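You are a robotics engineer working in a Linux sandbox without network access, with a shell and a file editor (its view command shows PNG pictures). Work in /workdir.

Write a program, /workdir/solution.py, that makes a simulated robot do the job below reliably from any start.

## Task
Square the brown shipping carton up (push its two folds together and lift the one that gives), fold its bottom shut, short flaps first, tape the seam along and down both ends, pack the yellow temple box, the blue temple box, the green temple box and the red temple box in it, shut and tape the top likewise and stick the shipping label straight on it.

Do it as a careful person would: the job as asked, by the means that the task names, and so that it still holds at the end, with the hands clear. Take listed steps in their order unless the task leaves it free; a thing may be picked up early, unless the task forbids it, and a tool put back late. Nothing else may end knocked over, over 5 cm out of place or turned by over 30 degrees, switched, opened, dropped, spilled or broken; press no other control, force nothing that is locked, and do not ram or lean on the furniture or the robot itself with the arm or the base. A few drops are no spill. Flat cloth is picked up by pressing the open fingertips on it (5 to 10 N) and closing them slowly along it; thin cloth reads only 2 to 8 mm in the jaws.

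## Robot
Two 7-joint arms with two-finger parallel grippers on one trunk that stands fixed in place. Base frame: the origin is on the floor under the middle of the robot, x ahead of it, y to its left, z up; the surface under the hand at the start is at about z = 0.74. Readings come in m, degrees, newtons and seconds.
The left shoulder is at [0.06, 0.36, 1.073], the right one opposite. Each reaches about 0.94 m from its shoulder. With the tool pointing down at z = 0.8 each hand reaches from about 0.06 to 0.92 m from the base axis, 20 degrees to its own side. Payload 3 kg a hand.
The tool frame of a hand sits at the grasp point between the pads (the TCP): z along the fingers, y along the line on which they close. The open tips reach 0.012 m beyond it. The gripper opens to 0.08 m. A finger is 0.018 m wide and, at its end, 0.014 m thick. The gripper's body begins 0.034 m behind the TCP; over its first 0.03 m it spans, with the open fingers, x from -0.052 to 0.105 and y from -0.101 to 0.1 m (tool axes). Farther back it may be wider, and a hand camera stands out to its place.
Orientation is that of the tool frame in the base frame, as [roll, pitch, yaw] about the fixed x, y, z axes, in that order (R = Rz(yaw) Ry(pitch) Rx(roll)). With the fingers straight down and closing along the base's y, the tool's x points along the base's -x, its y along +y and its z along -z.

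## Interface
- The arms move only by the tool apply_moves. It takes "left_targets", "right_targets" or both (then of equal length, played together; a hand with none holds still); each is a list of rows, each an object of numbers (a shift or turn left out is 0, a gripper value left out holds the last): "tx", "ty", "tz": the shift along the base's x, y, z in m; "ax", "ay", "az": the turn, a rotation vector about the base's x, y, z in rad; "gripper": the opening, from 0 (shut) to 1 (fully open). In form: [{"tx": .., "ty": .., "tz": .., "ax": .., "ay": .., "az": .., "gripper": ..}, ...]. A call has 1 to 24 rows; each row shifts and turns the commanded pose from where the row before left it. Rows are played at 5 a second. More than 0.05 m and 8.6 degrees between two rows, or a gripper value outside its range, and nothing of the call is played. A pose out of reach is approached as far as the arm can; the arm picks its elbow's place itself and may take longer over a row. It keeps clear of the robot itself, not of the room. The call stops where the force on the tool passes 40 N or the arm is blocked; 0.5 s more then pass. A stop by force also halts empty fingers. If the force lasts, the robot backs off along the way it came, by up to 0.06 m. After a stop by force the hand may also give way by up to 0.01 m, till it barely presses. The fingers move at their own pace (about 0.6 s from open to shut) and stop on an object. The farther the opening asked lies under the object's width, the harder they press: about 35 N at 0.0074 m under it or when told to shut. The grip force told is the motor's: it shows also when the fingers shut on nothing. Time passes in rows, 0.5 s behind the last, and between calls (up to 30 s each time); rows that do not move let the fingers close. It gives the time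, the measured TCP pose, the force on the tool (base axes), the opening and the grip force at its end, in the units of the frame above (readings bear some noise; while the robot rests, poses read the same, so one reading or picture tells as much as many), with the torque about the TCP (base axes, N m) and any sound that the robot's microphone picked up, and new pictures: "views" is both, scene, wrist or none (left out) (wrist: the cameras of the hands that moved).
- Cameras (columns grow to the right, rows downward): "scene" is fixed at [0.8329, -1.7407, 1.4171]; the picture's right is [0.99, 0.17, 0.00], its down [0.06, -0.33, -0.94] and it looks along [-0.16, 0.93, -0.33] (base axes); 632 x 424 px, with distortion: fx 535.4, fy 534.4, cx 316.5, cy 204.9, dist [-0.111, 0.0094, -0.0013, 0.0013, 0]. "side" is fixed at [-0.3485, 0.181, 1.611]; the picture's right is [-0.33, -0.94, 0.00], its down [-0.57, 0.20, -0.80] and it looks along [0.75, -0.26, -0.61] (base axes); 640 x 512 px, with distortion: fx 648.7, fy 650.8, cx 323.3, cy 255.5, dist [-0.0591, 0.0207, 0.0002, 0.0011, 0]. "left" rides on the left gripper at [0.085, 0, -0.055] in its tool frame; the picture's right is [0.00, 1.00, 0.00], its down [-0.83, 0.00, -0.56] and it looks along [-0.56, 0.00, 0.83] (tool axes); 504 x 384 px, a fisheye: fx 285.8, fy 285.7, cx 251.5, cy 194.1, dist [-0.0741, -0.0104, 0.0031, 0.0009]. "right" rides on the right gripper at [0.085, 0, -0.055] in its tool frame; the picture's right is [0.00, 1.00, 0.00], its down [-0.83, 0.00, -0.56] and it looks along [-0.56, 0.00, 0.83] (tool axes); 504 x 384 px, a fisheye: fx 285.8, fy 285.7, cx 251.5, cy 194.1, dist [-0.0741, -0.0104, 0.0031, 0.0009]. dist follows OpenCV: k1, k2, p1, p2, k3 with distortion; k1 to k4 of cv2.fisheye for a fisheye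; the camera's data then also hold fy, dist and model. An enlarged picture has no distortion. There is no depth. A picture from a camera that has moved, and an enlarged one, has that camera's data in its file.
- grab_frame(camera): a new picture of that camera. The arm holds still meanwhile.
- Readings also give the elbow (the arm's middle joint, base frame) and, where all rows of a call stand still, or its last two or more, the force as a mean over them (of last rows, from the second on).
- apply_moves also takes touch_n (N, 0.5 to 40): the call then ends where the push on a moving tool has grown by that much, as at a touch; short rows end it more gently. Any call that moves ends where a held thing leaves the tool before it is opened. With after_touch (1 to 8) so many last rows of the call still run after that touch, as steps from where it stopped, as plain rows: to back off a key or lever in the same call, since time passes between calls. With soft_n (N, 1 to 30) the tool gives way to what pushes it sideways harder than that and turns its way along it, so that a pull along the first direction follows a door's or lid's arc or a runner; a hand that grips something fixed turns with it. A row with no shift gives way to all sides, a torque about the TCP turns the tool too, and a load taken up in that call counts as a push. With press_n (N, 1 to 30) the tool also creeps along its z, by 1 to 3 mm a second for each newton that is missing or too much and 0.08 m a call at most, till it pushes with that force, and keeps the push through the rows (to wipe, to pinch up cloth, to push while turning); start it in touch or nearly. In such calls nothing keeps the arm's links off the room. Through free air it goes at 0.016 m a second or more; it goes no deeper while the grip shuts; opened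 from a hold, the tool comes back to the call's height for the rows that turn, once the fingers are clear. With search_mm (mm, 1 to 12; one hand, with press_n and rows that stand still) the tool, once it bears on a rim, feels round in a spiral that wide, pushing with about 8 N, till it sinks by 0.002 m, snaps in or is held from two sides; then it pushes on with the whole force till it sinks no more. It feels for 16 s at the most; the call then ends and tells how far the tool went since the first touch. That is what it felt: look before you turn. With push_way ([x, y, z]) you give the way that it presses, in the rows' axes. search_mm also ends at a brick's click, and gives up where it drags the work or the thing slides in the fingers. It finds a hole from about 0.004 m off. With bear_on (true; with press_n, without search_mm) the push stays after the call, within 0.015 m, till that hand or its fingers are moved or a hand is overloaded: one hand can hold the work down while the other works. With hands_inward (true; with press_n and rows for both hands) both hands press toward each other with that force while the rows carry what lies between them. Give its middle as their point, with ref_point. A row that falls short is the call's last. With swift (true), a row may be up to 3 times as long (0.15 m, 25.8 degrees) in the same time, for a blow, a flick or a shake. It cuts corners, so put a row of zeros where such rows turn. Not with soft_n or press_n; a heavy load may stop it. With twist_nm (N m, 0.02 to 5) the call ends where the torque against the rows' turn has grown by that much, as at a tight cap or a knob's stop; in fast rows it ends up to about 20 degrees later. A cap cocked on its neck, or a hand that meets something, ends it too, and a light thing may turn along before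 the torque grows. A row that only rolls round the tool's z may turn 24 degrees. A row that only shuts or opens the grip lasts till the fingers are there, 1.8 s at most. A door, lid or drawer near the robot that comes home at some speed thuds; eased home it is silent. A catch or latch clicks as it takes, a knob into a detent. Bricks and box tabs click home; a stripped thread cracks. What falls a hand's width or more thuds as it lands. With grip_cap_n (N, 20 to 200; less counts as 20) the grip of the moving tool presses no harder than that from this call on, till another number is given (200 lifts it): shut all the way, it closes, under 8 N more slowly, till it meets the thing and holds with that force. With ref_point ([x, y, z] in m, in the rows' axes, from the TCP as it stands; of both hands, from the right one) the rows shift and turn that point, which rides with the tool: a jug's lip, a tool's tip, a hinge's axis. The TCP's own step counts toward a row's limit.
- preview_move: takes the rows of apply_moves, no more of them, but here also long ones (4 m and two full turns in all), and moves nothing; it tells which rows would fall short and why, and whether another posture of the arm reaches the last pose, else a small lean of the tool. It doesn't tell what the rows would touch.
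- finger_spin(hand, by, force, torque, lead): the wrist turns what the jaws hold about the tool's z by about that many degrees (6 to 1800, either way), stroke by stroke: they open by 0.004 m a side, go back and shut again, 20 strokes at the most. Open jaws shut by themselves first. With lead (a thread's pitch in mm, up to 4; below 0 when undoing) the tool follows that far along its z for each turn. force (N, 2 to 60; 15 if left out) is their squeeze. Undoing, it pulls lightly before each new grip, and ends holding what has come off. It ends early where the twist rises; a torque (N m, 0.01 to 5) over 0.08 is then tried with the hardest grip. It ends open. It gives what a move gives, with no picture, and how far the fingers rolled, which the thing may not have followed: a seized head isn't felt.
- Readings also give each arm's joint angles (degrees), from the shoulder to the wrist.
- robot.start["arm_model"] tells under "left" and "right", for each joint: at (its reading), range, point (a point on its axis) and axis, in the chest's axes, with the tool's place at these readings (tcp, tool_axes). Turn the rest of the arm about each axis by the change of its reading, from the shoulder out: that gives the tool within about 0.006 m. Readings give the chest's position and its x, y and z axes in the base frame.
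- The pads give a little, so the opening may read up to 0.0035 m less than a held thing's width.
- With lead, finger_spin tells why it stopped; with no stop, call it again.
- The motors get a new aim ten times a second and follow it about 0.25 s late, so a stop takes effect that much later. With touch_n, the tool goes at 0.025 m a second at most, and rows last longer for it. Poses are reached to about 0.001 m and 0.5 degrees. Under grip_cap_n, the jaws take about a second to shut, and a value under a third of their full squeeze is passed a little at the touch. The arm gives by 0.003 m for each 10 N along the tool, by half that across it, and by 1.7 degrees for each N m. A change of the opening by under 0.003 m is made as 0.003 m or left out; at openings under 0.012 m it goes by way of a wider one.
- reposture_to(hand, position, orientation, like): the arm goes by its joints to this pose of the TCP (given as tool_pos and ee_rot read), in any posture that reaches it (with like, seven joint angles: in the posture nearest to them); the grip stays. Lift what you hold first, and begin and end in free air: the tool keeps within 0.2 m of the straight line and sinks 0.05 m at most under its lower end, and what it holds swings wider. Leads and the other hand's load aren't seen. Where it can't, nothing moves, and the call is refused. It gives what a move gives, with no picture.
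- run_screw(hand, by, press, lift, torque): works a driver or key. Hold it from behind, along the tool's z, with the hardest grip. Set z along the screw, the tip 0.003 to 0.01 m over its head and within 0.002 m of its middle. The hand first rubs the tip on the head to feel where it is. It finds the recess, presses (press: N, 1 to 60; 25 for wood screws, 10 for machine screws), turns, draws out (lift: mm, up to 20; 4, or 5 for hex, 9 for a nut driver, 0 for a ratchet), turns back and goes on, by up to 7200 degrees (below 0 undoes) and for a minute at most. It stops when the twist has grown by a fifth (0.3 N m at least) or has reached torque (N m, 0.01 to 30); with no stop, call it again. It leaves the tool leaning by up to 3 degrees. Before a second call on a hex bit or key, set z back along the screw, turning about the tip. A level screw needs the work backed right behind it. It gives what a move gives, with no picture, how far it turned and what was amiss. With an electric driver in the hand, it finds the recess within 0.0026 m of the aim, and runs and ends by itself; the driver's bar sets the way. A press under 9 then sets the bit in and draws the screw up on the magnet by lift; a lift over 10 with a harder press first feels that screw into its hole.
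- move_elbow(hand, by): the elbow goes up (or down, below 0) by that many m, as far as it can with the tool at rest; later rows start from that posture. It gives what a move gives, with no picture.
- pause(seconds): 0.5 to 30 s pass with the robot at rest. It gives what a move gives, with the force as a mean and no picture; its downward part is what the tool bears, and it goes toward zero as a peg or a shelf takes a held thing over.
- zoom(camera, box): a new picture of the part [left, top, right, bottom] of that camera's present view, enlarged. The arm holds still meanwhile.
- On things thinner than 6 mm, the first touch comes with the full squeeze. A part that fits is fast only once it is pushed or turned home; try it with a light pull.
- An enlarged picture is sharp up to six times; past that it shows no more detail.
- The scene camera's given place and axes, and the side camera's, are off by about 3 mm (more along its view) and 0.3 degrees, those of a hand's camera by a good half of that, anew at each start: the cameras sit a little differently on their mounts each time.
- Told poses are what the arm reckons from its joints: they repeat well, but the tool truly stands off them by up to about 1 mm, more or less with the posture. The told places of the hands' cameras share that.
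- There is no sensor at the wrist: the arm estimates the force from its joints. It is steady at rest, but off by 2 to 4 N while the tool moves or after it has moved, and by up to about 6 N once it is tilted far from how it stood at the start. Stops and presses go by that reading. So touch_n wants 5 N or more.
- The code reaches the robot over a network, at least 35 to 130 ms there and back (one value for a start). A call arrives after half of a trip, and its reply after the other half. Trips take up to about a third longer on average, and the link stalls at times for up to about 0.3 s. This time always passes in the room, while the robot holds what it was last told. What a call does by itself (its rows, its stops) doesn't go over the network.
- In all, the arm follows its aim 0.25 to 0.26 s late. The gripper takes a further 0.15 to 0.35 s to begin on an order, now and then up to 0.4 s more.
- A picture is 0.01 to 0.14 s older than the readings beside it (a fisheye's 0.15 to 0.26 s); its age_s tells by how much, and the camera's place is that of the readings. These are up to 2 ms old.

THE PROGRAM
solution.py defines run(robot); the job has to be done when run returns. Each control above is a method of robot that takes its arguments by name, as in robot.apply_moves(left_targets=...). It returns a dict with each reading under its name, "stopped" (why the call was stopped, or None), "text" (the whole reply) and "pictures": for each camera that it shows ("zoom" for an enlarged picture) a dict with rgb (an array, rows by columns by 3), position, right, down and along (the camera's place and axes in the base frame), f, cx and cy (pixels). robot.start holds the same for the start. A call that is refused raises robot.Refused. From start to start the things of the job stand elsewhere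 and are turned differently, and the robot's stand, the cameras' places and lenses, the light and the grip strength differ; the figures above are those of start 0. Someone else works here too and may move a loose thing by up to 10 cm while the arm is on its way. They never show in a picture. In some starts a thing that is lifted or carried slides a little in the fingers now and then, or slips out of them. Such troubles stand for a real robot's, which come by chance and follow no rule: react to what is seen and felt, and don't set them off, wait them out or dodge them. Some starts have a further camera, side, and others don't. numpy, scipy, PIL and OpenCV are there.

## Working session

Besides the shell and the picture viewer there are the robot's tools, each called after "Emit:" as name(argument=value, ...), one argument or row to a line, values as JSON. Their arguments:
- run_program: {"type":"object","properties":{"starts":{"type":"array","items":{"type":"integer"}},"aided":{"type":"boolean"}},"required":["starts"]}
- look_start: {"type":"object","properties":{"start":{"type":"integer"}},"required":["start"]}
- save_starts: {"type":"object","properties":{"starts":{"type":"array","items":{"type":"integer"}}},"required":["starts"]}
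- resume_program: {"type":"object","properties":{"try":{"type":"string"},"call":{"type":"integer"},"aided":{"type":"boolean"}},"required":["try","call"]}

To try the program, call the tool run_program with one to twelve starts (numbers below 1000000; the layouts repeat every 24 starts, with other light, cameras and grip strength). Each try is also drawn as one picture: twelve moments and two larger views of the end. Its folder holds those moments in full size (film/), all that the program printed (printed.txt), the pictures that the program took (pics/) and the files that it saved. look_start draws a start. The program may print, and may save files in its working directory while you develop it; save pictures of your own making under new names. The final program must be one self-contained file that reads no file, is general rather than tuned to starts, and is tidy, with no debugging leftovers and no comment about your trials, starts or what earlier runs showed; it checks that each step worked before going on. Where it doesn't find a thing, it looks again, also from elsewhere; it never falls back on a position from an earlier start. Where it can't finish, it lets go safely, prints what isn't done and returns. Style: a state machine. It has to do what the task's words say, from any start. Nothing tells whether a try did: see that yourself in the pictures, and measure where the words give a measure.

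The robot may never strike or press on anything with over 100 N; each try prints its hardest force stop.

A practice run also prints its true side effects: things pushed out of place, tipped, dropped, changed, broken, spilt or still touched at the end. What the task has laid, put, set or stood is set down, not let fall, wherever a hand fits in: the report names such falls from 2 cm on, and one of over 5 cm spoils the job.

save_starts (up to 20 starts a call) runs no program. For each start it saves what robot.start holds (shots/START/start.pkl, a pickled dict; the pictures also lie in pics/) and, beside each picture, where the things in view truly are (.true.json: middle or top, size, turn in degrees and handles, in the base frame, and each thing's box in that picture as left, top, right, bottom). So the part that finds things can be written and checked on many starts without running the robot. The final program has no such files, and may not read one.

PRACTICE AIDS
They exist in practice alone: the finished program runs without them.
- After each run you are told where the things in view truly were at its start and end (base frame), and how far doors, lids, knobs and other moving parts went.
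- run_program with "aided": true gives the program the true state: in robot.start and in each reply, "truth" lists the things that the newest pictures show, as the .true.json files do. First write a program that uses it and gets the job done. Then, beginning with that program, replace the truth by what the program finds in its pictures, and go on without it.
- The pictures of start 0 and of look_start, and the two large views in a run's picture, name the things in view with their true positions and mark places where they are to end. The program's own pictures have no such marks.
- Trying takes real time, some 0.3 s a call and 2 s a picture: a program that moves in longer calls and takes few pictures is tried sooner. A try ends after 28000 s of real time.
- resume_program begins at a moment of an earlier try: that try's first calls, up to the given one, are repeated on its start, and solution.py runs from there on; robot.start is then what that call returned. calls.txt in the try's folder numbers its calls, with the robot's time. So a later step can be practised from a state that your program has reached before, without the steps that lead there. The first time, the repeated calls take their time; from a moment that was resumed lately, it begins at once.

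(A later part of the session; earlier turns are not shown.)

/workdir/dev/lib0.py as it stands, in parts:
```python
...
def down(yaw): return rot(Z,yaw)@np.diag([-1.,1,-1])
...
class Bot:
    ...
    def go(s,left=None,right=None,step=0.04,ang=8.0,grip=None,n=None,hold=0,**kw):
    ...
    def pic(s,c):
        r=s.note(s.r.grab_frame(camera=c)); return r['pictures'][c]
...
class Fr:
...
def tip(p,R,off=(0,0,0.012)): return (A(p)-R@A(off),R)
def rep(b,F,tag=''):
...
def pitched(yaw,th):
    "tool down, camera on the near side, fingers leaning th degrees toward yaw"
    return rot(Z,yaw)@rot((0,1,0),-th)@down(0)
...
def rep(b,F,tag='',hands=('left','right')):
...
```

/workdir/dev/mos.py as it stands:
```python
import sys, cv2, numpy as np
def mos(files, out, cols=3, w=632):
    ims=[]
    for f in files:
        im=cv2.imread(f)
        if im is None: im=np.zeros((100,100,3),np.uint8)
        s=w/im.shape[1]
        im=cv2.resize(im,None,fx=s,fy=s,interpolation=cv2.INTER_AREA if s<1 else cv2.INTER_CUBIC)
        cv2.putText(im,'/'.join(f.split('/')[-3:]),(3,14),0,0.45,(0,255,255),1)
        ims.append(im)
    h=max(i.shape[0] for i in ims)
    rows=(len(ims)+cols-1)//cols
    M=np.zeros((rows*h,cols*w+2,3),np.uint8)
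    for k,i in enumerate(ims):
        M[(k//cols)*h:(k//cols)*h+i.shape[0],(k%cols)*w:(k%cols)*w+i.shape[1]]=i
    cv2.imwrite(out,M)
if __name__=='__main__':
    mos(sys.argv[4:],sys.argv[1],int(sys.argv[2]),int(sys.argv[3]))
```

Emit:
resume_program(
  try="019_start3",
  call=35,
  aided=true,
)

```text
start 3: the program ran to its end; ended at 85 s after 12 calls; force stops 0; side effects: none; picture: runs/020_start3/film.png
truly, at the start (base frame, m): brown shipping carton middle [0.645, -0.168, 0.742], turned -45.0 degrees; yellow temple box middle [0.457, -0.094, 0.757], turned 47.0 degrees; brown shipping carton inside top [0.613, -0.2, 0.828], turned -45.0 degrees; blue temple box middle [0.401, -0.038, 0.757], turned 43.0 degrees; green temple box middle [0.564, 0.012, 0.757], turned 46.0 degrees; red temple box middle [0.507, 0.068, 0.757], turned 43.0 degrees; shipping label middle [0.634, 0.139, 0.815], turned -45.0 degrees; label feeder middle [0.653, 0.158, 0.777], turned -45.0 degrees; brown shipping carton left bottom flap middle [0.556, -0.207, 0.749], turned to 0.0 degrees (shut 90.0, open 0.0); brown shipping carton front bottom flap middle [0.578, -0.235, 0.742], turned to 0.0 degrees (shut 90.0, open 0.0); brown shipping carton left wall middle [0.62, -0.144, 0.749], turned to 2.0 degrees (shut 90.0, open 0.0); brown shipping carton back bottom flap middle [0.699, -0.355, 0.752], turned to 0.0 degrees (shut 90.0, open 0.0); brown shipping carton left top flap middle [0.684, -0.08, 0.749], turned to 0.0 degrees (shut 90.0, open 0.0); brown shipping carton front top flap middle [0.711, -0.102, 0.742], turned to 0.0 degrees (shut 90.0, open 0.0); brown shipping carton right bottom flap middle [0.726, -0.377, 0.745], turned to -0.0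 degrees (shut 90.0, open 0.0); brown shipping carton back wall middle [0.765, -0.289, 0.752], turned to 178.0 degrees (shut 90.0, open 0.0)
truly, at the end (base frame, m): brown shipping carton middle [0.617, -0.31, 0.876], turned -47.0 degrees; yellow temple box middle [0.457, -0.094, 0.757], turned 47.0 degrees; brown shipping carton inside top [0.68, -0.251, 0.921], turned -47.0 degrees; blue temple box middle [0.401, -0.038, 0.757], turned 43.0 degrees; green temple box middle [0.564, 0.012, 0.757], turned 46.0 degrees; red temple box middle [0.507, 0.068, 0.757], turned 43.0 degrees; shipping label middle [0.634, 0.139, 0.815], turned -45.0 degrees; brown shipping carton back bottom flap middle [0.748, -0.196, 0.97], turned to -0.3 degrees (shut 90.0, open 0.0); brown shipping carton right bottom flap middle [0.738, -0.312, 0.937], turned to 71.8 degrees (shut 90.0, open 0.0); brown shipping carton left bottom flap middle [0.598, -0.164, 0.966], turned to -1.4 degrees (shut 90.0, open 0.0); brown shipping carton front bottom flap middle [0.617, -0.31, 0.97], turned to 0.0 degrees (shut 90.0, open 0.0); brown shipping carton back wall middle [0.748, -0.197, 0.876], turned to 92.3 degrees (shut 90.0, open 0.0); brown shipping carton right wall middle [0.765, -0.342, 0.876], turned to 87.7 degrees (shut 90.0, open 0.0); brown shipping carton left wall middle [0.599, -0.164, 0.876], turned to 87.7 degrees (shut 90.0, open 0.0); brown shipping carton back top flap middle [0.748, -0.197, 0.783], turned to 0.1 degrees (shut 90.0, open 0.0); brown shipping carton right top flap middle [0.765, -0.342, 0.787], turned to 0.6 degrees (shut 90.0, open 0.0)
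truly, parts that move: brown shipping carton left bottom flap turns from 90 (shut) to 0 (open) degrees: 0 at the start, -6.2 to 0.1 on the way, -1.4 at the end; brown shipping carton front bottom flap turns from 90 (shut) to 0 (open) degrees: 0 at the start, 0 to 0 on the way, 0 at the end; brown shipping carton left wall turns from 90 (shut) to 0 (open) degrees: 2 at the start, 2 to 135 on the way, 87.7 at the end; brown shipping carton back bottom flap turns from 90 (shut) to 0 (open) degrees: 0 at the start, -0.3 to 0.2 on the way, -0.3 at the end; brown shipping carton left top flap turns from 90 (shut) to 0 (open) degrees: 0 at the start, -1.2 to 0 on the way, -1.2 at the end; brown shipping carton front top flap turns from 90 (shut) to 0 (open) degrees: 0 at the start, 0 to 1.3 on the way, 1.2 at the end; brown shipping carton right bottom flap turns from 90 (shut) to 0 (open) degrees: -0 at the start, -7.2 to 132.3 on the way, 71.8 at the end; brown shipping carton back wall turns from 90 (shut) to 0 (open) degrees: 178 at the start, 45 to 178 on the way, 92.3 at the end
above t=66.5 C[4 -87 136] y0 t90 Lw93 Rw93 |r[130 28 287] F[1 0 1] w0
0 t=67.5 C[4 -88 136] y1 t90 Lw92 Rw92 |r[130 28 281] F[2 -1 4] w0
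24 t=69.7 C[-8 -89 136] y1 t90 Lw89 Rb17 Rw89 |r[97 28 277] F[3 -1 6] w0 ERR4
45 t=71.7 C[-7 -89 138] y1 t90 Lw89 Rb40 Rw89 |r[69 28 261] F[1 1 8] w0 ERR5
65 t=73.5 C[-1 -91 136] y2 t90 Lw88 Rb63 Rw88 |r[53 28 235] F[-1 -1 6] w0
90 t=75.7 C[1 -91 136] y1 t90 Lw88 Rb89 Rw88 |r[45 28 199] F[-2 -1 4] w0
110 t=77.5 C[3 -91 136] y1 t90 Lw88 Rb107 Rw88 |r[49 28 178] F[-1 -1 4] w0
130 t=79.3 C[5 -92 136] y1 t90 Rb125 Rw87 |r[61 28 159] F[1 1 4] w0
138 t=80.7 C[6 -91 136] y1 t90 Rb132 Rw87 |r[67 28 152] F[-2 -1 5] w0
up t=84.8 C[6 -91 136] y1 t90 Lw88 Rb72 Rw88 |r[46 29 342] F[-0 -0 2] w0
```

```bash
cd /workdir
d=runs/020_start3; tail -1 $d/calls.txt; python3 dev/mos.py dev/m.png 3 520 $(ls $d/pics/*scene.png | sed -n '4p;9p') $d/pics/*side.png
```

```text
47 84.8 s apply_moves
```

View /workdir/dev/m.png

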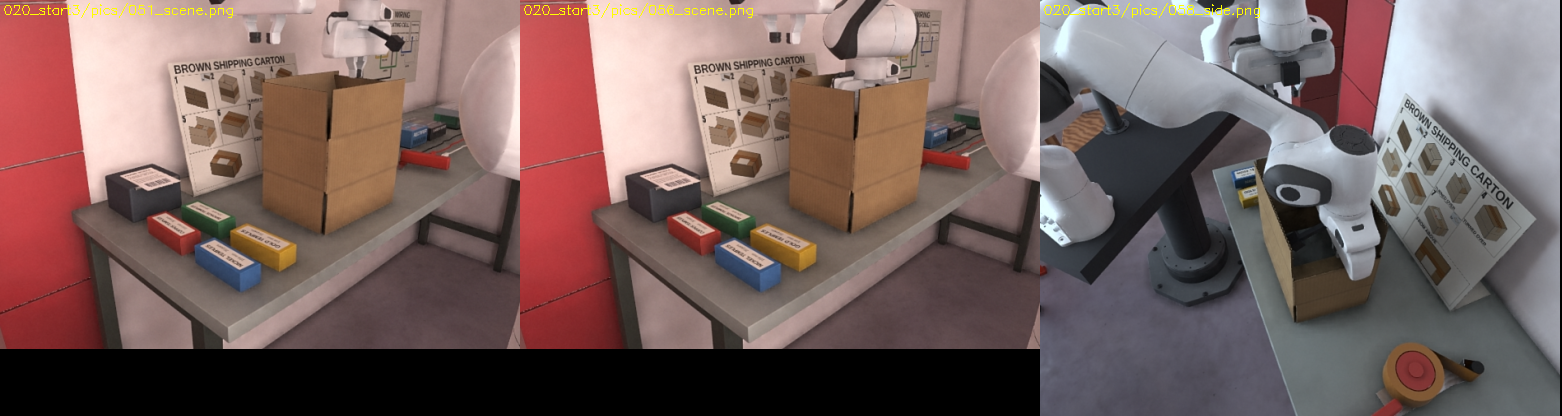

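```bash
cd /workdir; cat > solution.py <<'E'
import sys; sys.path.insert(0,'/workdir/dev')
from kin import *
def run(robot):
    b=Bot(robot)
    F=Fr((0.645,-0.168,0.74),-45); K=Fr(F(0.0795,-0.029,0),-48); K=Fr(K(0.0075,-0.004,0),-47)
    b.go(left=(K(-0.38,0,0.33),K.R@down(0)))
    R=K.R@down(90); v=0.029
    def at(be,r=0.0845):
        t=np.radians(be)
        if be<=90: return tip(K(-(0.1215-r*np.sin(t)+0.008),v,0.183+r*np.cos(t)+0.002*np.sin(t)),R)
        r=0.058
        return tip(K(-(0.1215-r*np.sin(t)-0.0135),v,0.185+r*np.cos(t)),R)
    b.go(right=[tip(K(-0.13,v,0.30),R)+(0,),tip(K(-0.1295,v,0.275),R)],views='scene'); rep(b,K,'above',['right'])
    b.go(right=at(0),step=0.004,views='scene'); rep(b,K,0,['right'])
    for Bs in([8,16,24,35,45],[55,65,78,90],[100,110,120,130],[138],[146]):
        b.go(right=[at(x) for x in Bs],step=0.008,hold=2,views='scene'); rep(b,K,Bs[-1],['right'])
    b.go(right=[at(x) for x in(120,100,90)]+[tip(K(-0.045,v,0.23),R),tip(K(-0.045,v,0.31),R)],step=0.02,views='both'); rep(b,K,'up',['right'])
    def lg(be,s,r=0.0845):
        t=np.radians(be); return tip(K(0,s*(0.087-r*np.sin(t)+0.004),0.187+r*np.cos(t)+0.002*np.sin(t)),R)
    b.go(right=[tip(K(0,-0.091,0.30),R),tip(K(0,-0.091,0.278),R)])
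    for Bs in([0],[8,16],[24],[35],[45],[55,65],[78],[90],[96]):
        b.go(right=[lg(x,-1) for x in Bs],step=0.006,hold=2,views='scene'); rep(b,K,Bs[-1],['right'])
    b.go(right=[lg(x,-1,0.09) for x in(80,60,45,30,20)]+[tip(K(0,-0.05,0.32),R)],step=0.02,views='both'); rep(b,K,'up',['right'])
    b.pic('side')
E
```

```text
(no output)
```

Emit:
resume_program(
  try="020_start3",
  call=47,
  aided=true,
)

```text
start 3: the program ran to its end; ended at 123 s after 21 calls; force stops 5, the hardest at 51 N; side effects: ship carton front bottom is still touched; picture: runs/021_start3/film.png
truly, at the start (base frame, m): brown shipping carton middle [0.645, -0.168, 0.742], turned -45.0 degrees; yellow temple box middle [0.457, -0.094, 0.757], turned 47.0 degrees; brown shipping carton inside top [0.613, -0.2, 0.828], turned -45.0 degrees; blue temple box middle [0.401, -0.038, 0.757], turned 43.0 degrees; green temple box middle [0.564, 0.012, 0.757], turned 46.0 degrees; red temple box middle [0.507, 0.068, 0.757], turned 43.0 degrees; shipping label middle [0.634, 0.139, 0.815], turned -45.0 degrees; label feeder middle [0.653, 0.158, 0.777], turned -45.0 degrees; brown shipping carton left bottom flap middle [0.556, -0.207, 0.749], turned to 0.0 degrees (shut 90.0, open 0.0); brown shipping carton front bottom flap middle [0.578, -0.235, 0.742], turned to 0.0 degrees (shut 90.0, open 0.0); brown shipping carton left wall middle [0.62, -0.144, 0.749], turned to 2.0 degrees (shut 90.0, open 0.0); brown shipping carton back bottom flap middle [0.699, -0.355, 0.752], turned to 0.0 degrees (shut 90.0, open 0.0); brown shipping carton left top flap middle [0.684, -0.08, 0.749], turned to 0.0 degrees (shut 90.0, open 0.0); brown shipping carton front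 top flap middle [0.711, -0.102, 0.742], turned to 0.0 degrees (shut 90.0, open 0.0); brown shipping carton right bottom flap middle [0.726, -0.377, 0.745], turned to -0.0 degrees (shut 90.0, open 0.0); brown shipping carton back wall middle [0.765, -0.289, 0.752], turned to 178.0 degrees (shut 90.0, open 0.0)
truly, at the end (base frame, m): brown shipping carton middle [0.677, -0.241, 0.875], turned -46.0 degrees; yellow temple box middle [0.457, -0.094, 0.757], turned 47.0 degrees; brown shipping carton inside top [0.74, -0.181, 0.92], turned -46.0 degrees; blue temple box middle [0.401, -0.038, 0.757], turned 43.0 degrees; green temple box middle [0.564, 0.012, 0.757], turned 46.0 degrees; red temple box middle [0.507, 0.068, 0.757], turned 43.0 degrees; shipping label middle [0.634, 0.139, 0.815], turned -45.0 degrees; brown shipping carton front bottom flap middle [0.677, -0.242, 0.969], turned to -0.4 degrees (shut 90.0, open 0.0); brown shipping carton right bottom flap middle [0.799, -0.242, 0.936], turned to 71.7 degrees (shut 90.0, open 0.0); brown shipping carton left bottom flap middle [0.686, -0.127, 0.935], turned to 72.8 degrees (shut 90.0, open 0.0); brown shipping carton back bottom flap middle [0.808, -0.127, 0.97], turned to -0.4 degrees (shut 90.0, open 0.0); brown shipping carton right wall middle [0.827, -0.272, 0.876], turned to 87.5 degrees (shut 90.0, open 0.0); brown shipping carton left wall middle [0.659, -0.095, 0.876], turned to 87.5 degrees (shut 90.0, open 0.0); brown shipping carton back wall middle [0.808, -0.127, 0.876], turned to 92.5 degrees (shut 90.0, open 0.0); brown shipping carton front top flap middle [0.672, -0.247, 0.782], turned to -11.5 degrees (shut 90.0, open 0.0); brown shipping carton right top flap middle [0.827, -0.272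, 0.786], turned to 0.3 degrees (shut 90.0, open 0.0)
truly, parts that move: brown shipping carton left bottom flap turns from 90 (shut) to 0 (open) degrees: 0 at the start, -1.5 to 132.5 on the way, 72.8 at the end; brown shipping carton front bottom flap turns from 90 (shut) to 0 (open) degrees: 0 at the start, -1.1 to 8.2 on the way, -0.4 at the end; brown shipping carton left wall turns from 90 (shut) to 0 (open) degrees: 2 at the start, 2 to 93.4 on the way, 87.5 at the end; brown shipping carton back bottom flap turns from 90 (shut) to 0 (open) degrees: 0 at the start, -0.4 to 0.2 on the way, -0.4 at the end; brown shipping carton left top flap turns from 90 (shut) to 0 (open) degrees: 0 at the start, -1.2 to 0 on the way, -1.1 at the end; brown shipping carton front top flap turns from 90 (shut) to 0 (open) degrees: 0 at the start, -18.5 to 1.3 on the way, -11.5 at the end; brown shipping carton right bottom flap turns from 90 (shut) to 0 (open) degrees: -0 at the start, -1.2 to 132.3 on the way, 71.7 at the end; brown shipping carton back wall turns from 90 (shut) to 0 (open) degrees: 178 at the start, 86.6 to 178 on the way, 92.5 at the end
above t=89.7 C[-3 -87 136] y0 t90 Lw88 Rb72 Rw88 |r[-129 28 288] F[1 0 2] w0
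0 t=90.7 C[-3 -87 136] y0 t90 Lw88 Rb72 Rw88 |r[-129 29 281] F[1 -0 3] w0
45 t=93.9 C[-0 -85 138] y0 t90 Lb41 Lw88 Rb72 Rw88 |r[-69 28 260] F[3 -0 9] w0 ERR5
90 t=96.9 C[-8 -85 136] y0 t90 Lb89 Lw88 Rb72 Rw88 |r[-45 28 198] F[0 -2 4] w0
130 t=99.5 C[-17 -84 136] y1 t90 Lb121 Lw88 Rb82 |r[-63 28 162] F[1 2 6] w0
138 t=100.9 C[-18 -84 136] y1 t90 Lb127 Lw88 Rb86 |r[-69 28 156] F[2 0 6] w0
146 t=102.3 C[-21 -84 136] y1 t90 Lb132 Lw88 Rb89 |r[-75 28 151] F[1 -2 5] w0
up t=105.3 C[-20 -85 136] y1 t90 Lb73 Lw88 Rb72 Rw88 |r[-46 27 322] F[1 -1 -1] w0
0 t=109.0 C[-20 -85 136] y1 t90 Lb73 Lw88 Rb72 Rw88 |r[-1 -91 285] F[3 -1 5] w0
16 t=111.0 C[-19 -72 136] y0 t90 Fb6 Ft-3 Lb73 Lw89 Rb72 Rw89 |r[-0 -69 285] F[3 -2 11] w0 ERR4
24 t=112.4 C[-20 -63 136] y0 t90 Fb8 Ft-8 Lb73 Lw90 Rb72 Rw90 |r[1 -58 284] F[1 -4 14] w0 ERR7
35 t=113.9 C[-19 -49 133] y0 t90 Fb8 Ft-18 Lb73 Lw90 Rb72 Rw90 |r[0 -43 281] F[-1 -5 23] w0 ERR11
45 t=115.5 C[-18 -39 133] y0 t90 Fb8 Ft-18 Lb73 Lw90 Rb72 Rw90 |r[1 -33 280] F[-1 -14 37] w0 ERR20
65 t=116.4 C[-18 -29 136] y1 t90 Fb3 Ft-7 Lb73 Lw88 Rb72 Rw88 |r[3 -31 285] F[5 -2 8] w1 STOP stopped in row 2 (right hand): the force on the tool passed its limit at 43
78 t=117.9 C[-16 -16 136] y1 t90 Ft-7 Lb73 Lw89 Rb72 Rw89 |r[4 -20 285] F[1 0 11] w0 STOP stopped in row 5 (right hand): the force on the tool passed its limit at 46
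90 t=119.6 C[-14 -5 136] y1 t90 Ft-8 Lb73 Lw88 Rb72 Rw88 |r[5 -14 285] F[2 -0 10] w0 STOP stopped in row 6 (right hand): the force on the tool passed its limit at 46
96 t=121.3 C[-13 -1 136] y1 t90 Ft-9 Lb73 Lw88 Rb72 Rw88 |r[7 -9 284] F[1 -0 9] w0 STOP stopped in row 6 (right hand): the force on the tool passed its limit at 51
up t=122.4 C[-13 4 135] y1 t90 Ft-12 Lb73 Lw88 Rb72 Rw88 |r[8 -4 284] F[-0 -1 11] w0 STOP stopped in row 3 (right hand): the force on the tool passed its limit at 46
```

```bash
cd /workdir
sed -n '54,57p' runs/021_start3/calls.txt; cat > solution.py <<'E'
import sys; sys.path.insert(0,'/workdir/dev')
from kin import *
def run(robot):
    b=Bot(robot)
    F=Fr((0.645,-0.168,0.74),-45); K=Fr(F(0.0795,-0.029,0),-48); K=Fr(K(0.0075,-0.004,0),-47); K=Fr(K(-0.0185,0.002,0),-46)
    print(K.o)
    R=K.R@down(90); v=-0.04
    b.go(right=[tip(K(0,v,0.31),R)+(1,),tip(K(0,v,0.225),R)],step=0.02,views='scene'); rep(b,K,'above',['right'])
    b.go(right=tip(K(0,v,0.195),R),step=0.005,views='scene'); rep(b,K,'hold',['right'])
    b.go(right=tip(K(0,v,0.184),R),step=0.005,views='scene'); rep(b,K,'hold',['right'])
    RL=K.R@pitched(-15,55); off=(0.009,0,0.012)
    def lg(be,r=0.0845):
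        t=np.radians(be); return tip(K(-0.10,(0.087-r*np.sin(t)+0.006),0.187+r*np.cos(t)+0.002*np.sin(t)),RL,off)
    b.go(left=[tip(K(-0.2,0.09,0.33),RL,off)+(0,),tip(K(-0.1,0.093,0.30),RL,off),tip(K(-0.1,0.093,0.278),RL,off)],views='scene'); rep(b,K,'above')
    for Bs in([0],[8,16],[24,35],[45],[55,65],[78],[90]):
        r=b.go(left=[lg(x) for x in Bs],step=0.006,hold=2,views='scene'); rep(b,K,Bs[-1])
        if r['stopped']: break
    b.pic('side')
    b.go(right=tip(K(0,v,0.31),R),step=0.02,views='scene'); rep(b,K,'off')
E
```

```text
54 100.9 s apply_moves
55 102.3 s apply_moves
56 105.3 s apply_moves
57 107.6 s apply_moves
```

Emit:
resume_program(
  try="021_start3",
  call=56,
  aided=true,
)

```text
start 3: the program ran to its end; ended at 130 s after 13 calls; force stops 0; side effects: ship carton back bottom is still touched; picture: runs/022_start3/film.png
truly, at the start (base frame, m): brown shipping carton middle [0.645, -0.168, 0.742], turned -45.0 degrees; yellow temple box middle [0.457, -0.094, 0.757], turned 47.0 degrees; brown shipping carton inside top [0.613, -0.2, 0.828], turned -45.0 degrees; blue temple box middle [0.401, -0.038, 0.757], turned 43.0 degrees; green temple box middle [0.564, 0.012, 0.757], turned 46.0 degrees; red temple box middle [0.507, 0.068, 0.757], turned 43.0 degrees; shipping label middle [0.634, 0.139, 0.815], turned -45.0 degrees; label feeder middle [0.653, 0.158, 0.777], turned -45.0 degrees; brown shipping carton left bottom flap middle [0.556, -0.207, 0.749], turned to 0.0 degrees (shut 90.0, open 0.0); brown shipping carton front bottom flap middle [0.578, -0.235, 0.742], turned to 0.0 degrees (shut 90.0, open 0.0); brown shipping carton left wall middle [0.62, -0.144, 0.749], turned to 2.0 degrees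 (shut 90.0, open 0.0); brown shipping carton back bottom flap middle [0.699, -0.355, 0.752], turned to 0.0 degrees (shut 90.0, open 0.0); brown shipping carton left top flap middle [0.684, -0.08, 0.749], turned to 0.0 degrees (shut 90.0, open 0.0); brown shipping carton front top flap middle [0.711, -0.102, 0.742], turned to 0.0 degrees (shut 90.0, open 0.0); brown shipping carton right bottom flap middle [0.726, -0.377, 0.745], turned to -0.0 degrees (shut 90.0, open 0.0); brown shipping carton back wall middle [0.765, -0.289, 0.752], turned to 178.0 degrees (shut 90.0, open 0.0)
truly, at the end (base frame, m): brown shipping carton middle [0.607, -0.297, 0.876], turned -46.0 degrees; yellow temple box middle [0.457, -0.094, 0.757], turned 47.0 degrees; brown shipping carton inside top [0.67, -0.237, 0.921], turned -46.0 degrees; blue temple box middle [0.401, -0.038, 0.757], turned 43.0 degrees; green temple box middle [0.564, 0.012, 0.757], turned 46.0 degrees; red temple box middle [0.507, 0.068, 0.757], turned 43.0 degrees; shipping label middle [0.634, 0.139, 0.815], turned -45.0 degrees; brown shipping carton left bottom flap middle [0.616, -0.183, 0.923], turned to 89.7 degrees (shut 90.0, open 0.0); brown shipping carton left wall middle [0.587, -0.151, 0.876], turned to 87.7 degrees (shut 90.0, open 0.0); brown shipping carton front bottom flap middle [0.607, -0.297, 0.97], turned to -0.2 degrees (shut 90.0, open 0.0); brown shipping carton back bottom flap middle [0.705, -0.211, 0.928], turned to 89.4 degrees (shut 90.0, open 0.0); brown shipping carton back wall middle [0.737, -0.181, 0.876], turned to 92.3 degrees (shut 90.0, open 0.0); brown shipping carton left top flap middle [0.587, -0.15, 0.787], turned to -1.0 degrees (shut 90.0, open 0.0); brown shipping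 carton right bottom flap middle [0.728, -0.294, 0.923], turned to 89.7 degrees (shut 90.0, open 0.0); brown shipping carton back top flap middle [0.736, -0.182, 0.783], turned to 1.5 degrees (shut 90.0, open 0.0); brown shipping carton front top flap middle [0.607, -0.297, 0.783], turned to 0.0 degrees (shut 90.0, open 0.0)
truly, parts that move: brown shipping carton left bottom flap turns from 90 (shut) to 0 (open) degrees: 0 at the start, -1.4 to 132.5 on the way, 89.7 at the end; brown shipping carton front bottom flap turns from 90 (shut) to 0 (open) degrees: 0 at the start, -0.2 to 0 on the way, -0.2 at the end; brown shipping carton left wall turns from 90 (shut) to 0 (open) degrees: 2 at the start, 2 to 87.7 on the way, 87.7 at the end; brown shipping carton back bottom flap turns from 90 (shut) to 0 (open) degrees: 0 at the start, -0.4 to 89.4 on the way, 89.4 at the end; brown shipping carton left top flap turns from 90 (shut) to 0 (open) degrees: 0 at the start, -1.1 to 0 on the way, -1 at the end; brown shipping carton front top flap turns from 90 (shut) to 0 (open) degrees: 0 at the start, 0 to 3.2 on the way, 0 at the end; brown shipping carton right bottom flap turns from 90 (shut) to 0 (open) degrees: -0 at the start, -0 to 90.8 on the way, 89.7 at the end; brown shipping carton back wall turns from 90 (shut) to 0 (open) degrees: 178 at the start, 92.3 to 178 on the way, 92.3 at the end
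[ 0.6716 -0.2381  0.74  ]
above t=107.7 C[-3 -87 136] y0 t90 Lb73 Lw88 Rb72 Rw88 |r[0 -39 237] F[0 -2 4] w80
hold t=109.5 C[-3 -87 136] y0 t90 Lb83 Lw88 Rb83 Rw88 |r[0 -39 208] F[0 0 3] w80
hold t=110.7 C[-3 -87 136] y0 t90 Lb90 Lw88 Rb90 Rw88 |r[1 -39 197] F[2 -0 5] w80
above t=114.5 C[-3 -87 136] y0 t90 Lb91 Lw88 Rb91 Rw88 |l[-106 94 292] F[-0 -0 -2] w0|r[1 -40 196] F[2 -0 4] w80
0 t=116.0 C[-3 -87 136] y0 t90 Lb91 Lw88 Rb91 Rw88 |l[-106 94 287] F[0 0 2] w0|r[1 -40 196] F[2 -0 4] w80
16 t=117.7 C[-4 -89 136] y0 t90 Kb12 Ft2 Lb91 Lw88 Rb91 Rw88 |l[-106 74 285] F[-3 3 3] w0 ERR4|r[1 -40 196] F[2 -1 4] w80
35 t=119.7 C[-2 -92 136] y0 t90 Kb28 Ft3 Lb91 Lw88 Rb91 Rw88 |l[-106 47 276] F[-4 1 10] w0 ERR5|r[0 -39 196] F[1 1 3] w80
45 t=121.3 C[-2 -90 136] y0 t90 Kb41 Ft2 Lb91 Lw88 Rb91 Rw88 |l[-106 34 266] F[-4 -1 8] w0 ERR4|r[0 -39 196] F[1 2 3] w80
65 t=123.5 C[-2 -87 136] y0 t90 Kb63 Lb90 Lw88 Rb90 Rw88 |l[-105 16 241] F[-3 -3 5] w0|r[0 -39 197] F[1 3 4] w80
78 t=125.3 C[-2 -87 136] y0 t90 Kb76 Lb91 Lw88 Rb91 Rw88 |l[-105 10 222] F[1 -2 3] w0|r[0 -39 196] F[0 2 4] w80
90 t=126.9 C[-2 -87 136] y0 t90 Kb89 Lb91 Lw88 Rb91 Rw88 |l[-105 9 204] F[-2 0 2] w0|r[1 -39 196] F[1 2 4] w80
off t=129.7 C[-2 -87 136] y0 t90 Kb89 Lb90 Lw88 Rb90 |l[-105 9 204] F[-1 0 1] w0|r[-0 -39 321] F[0 0 -1] w80
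```

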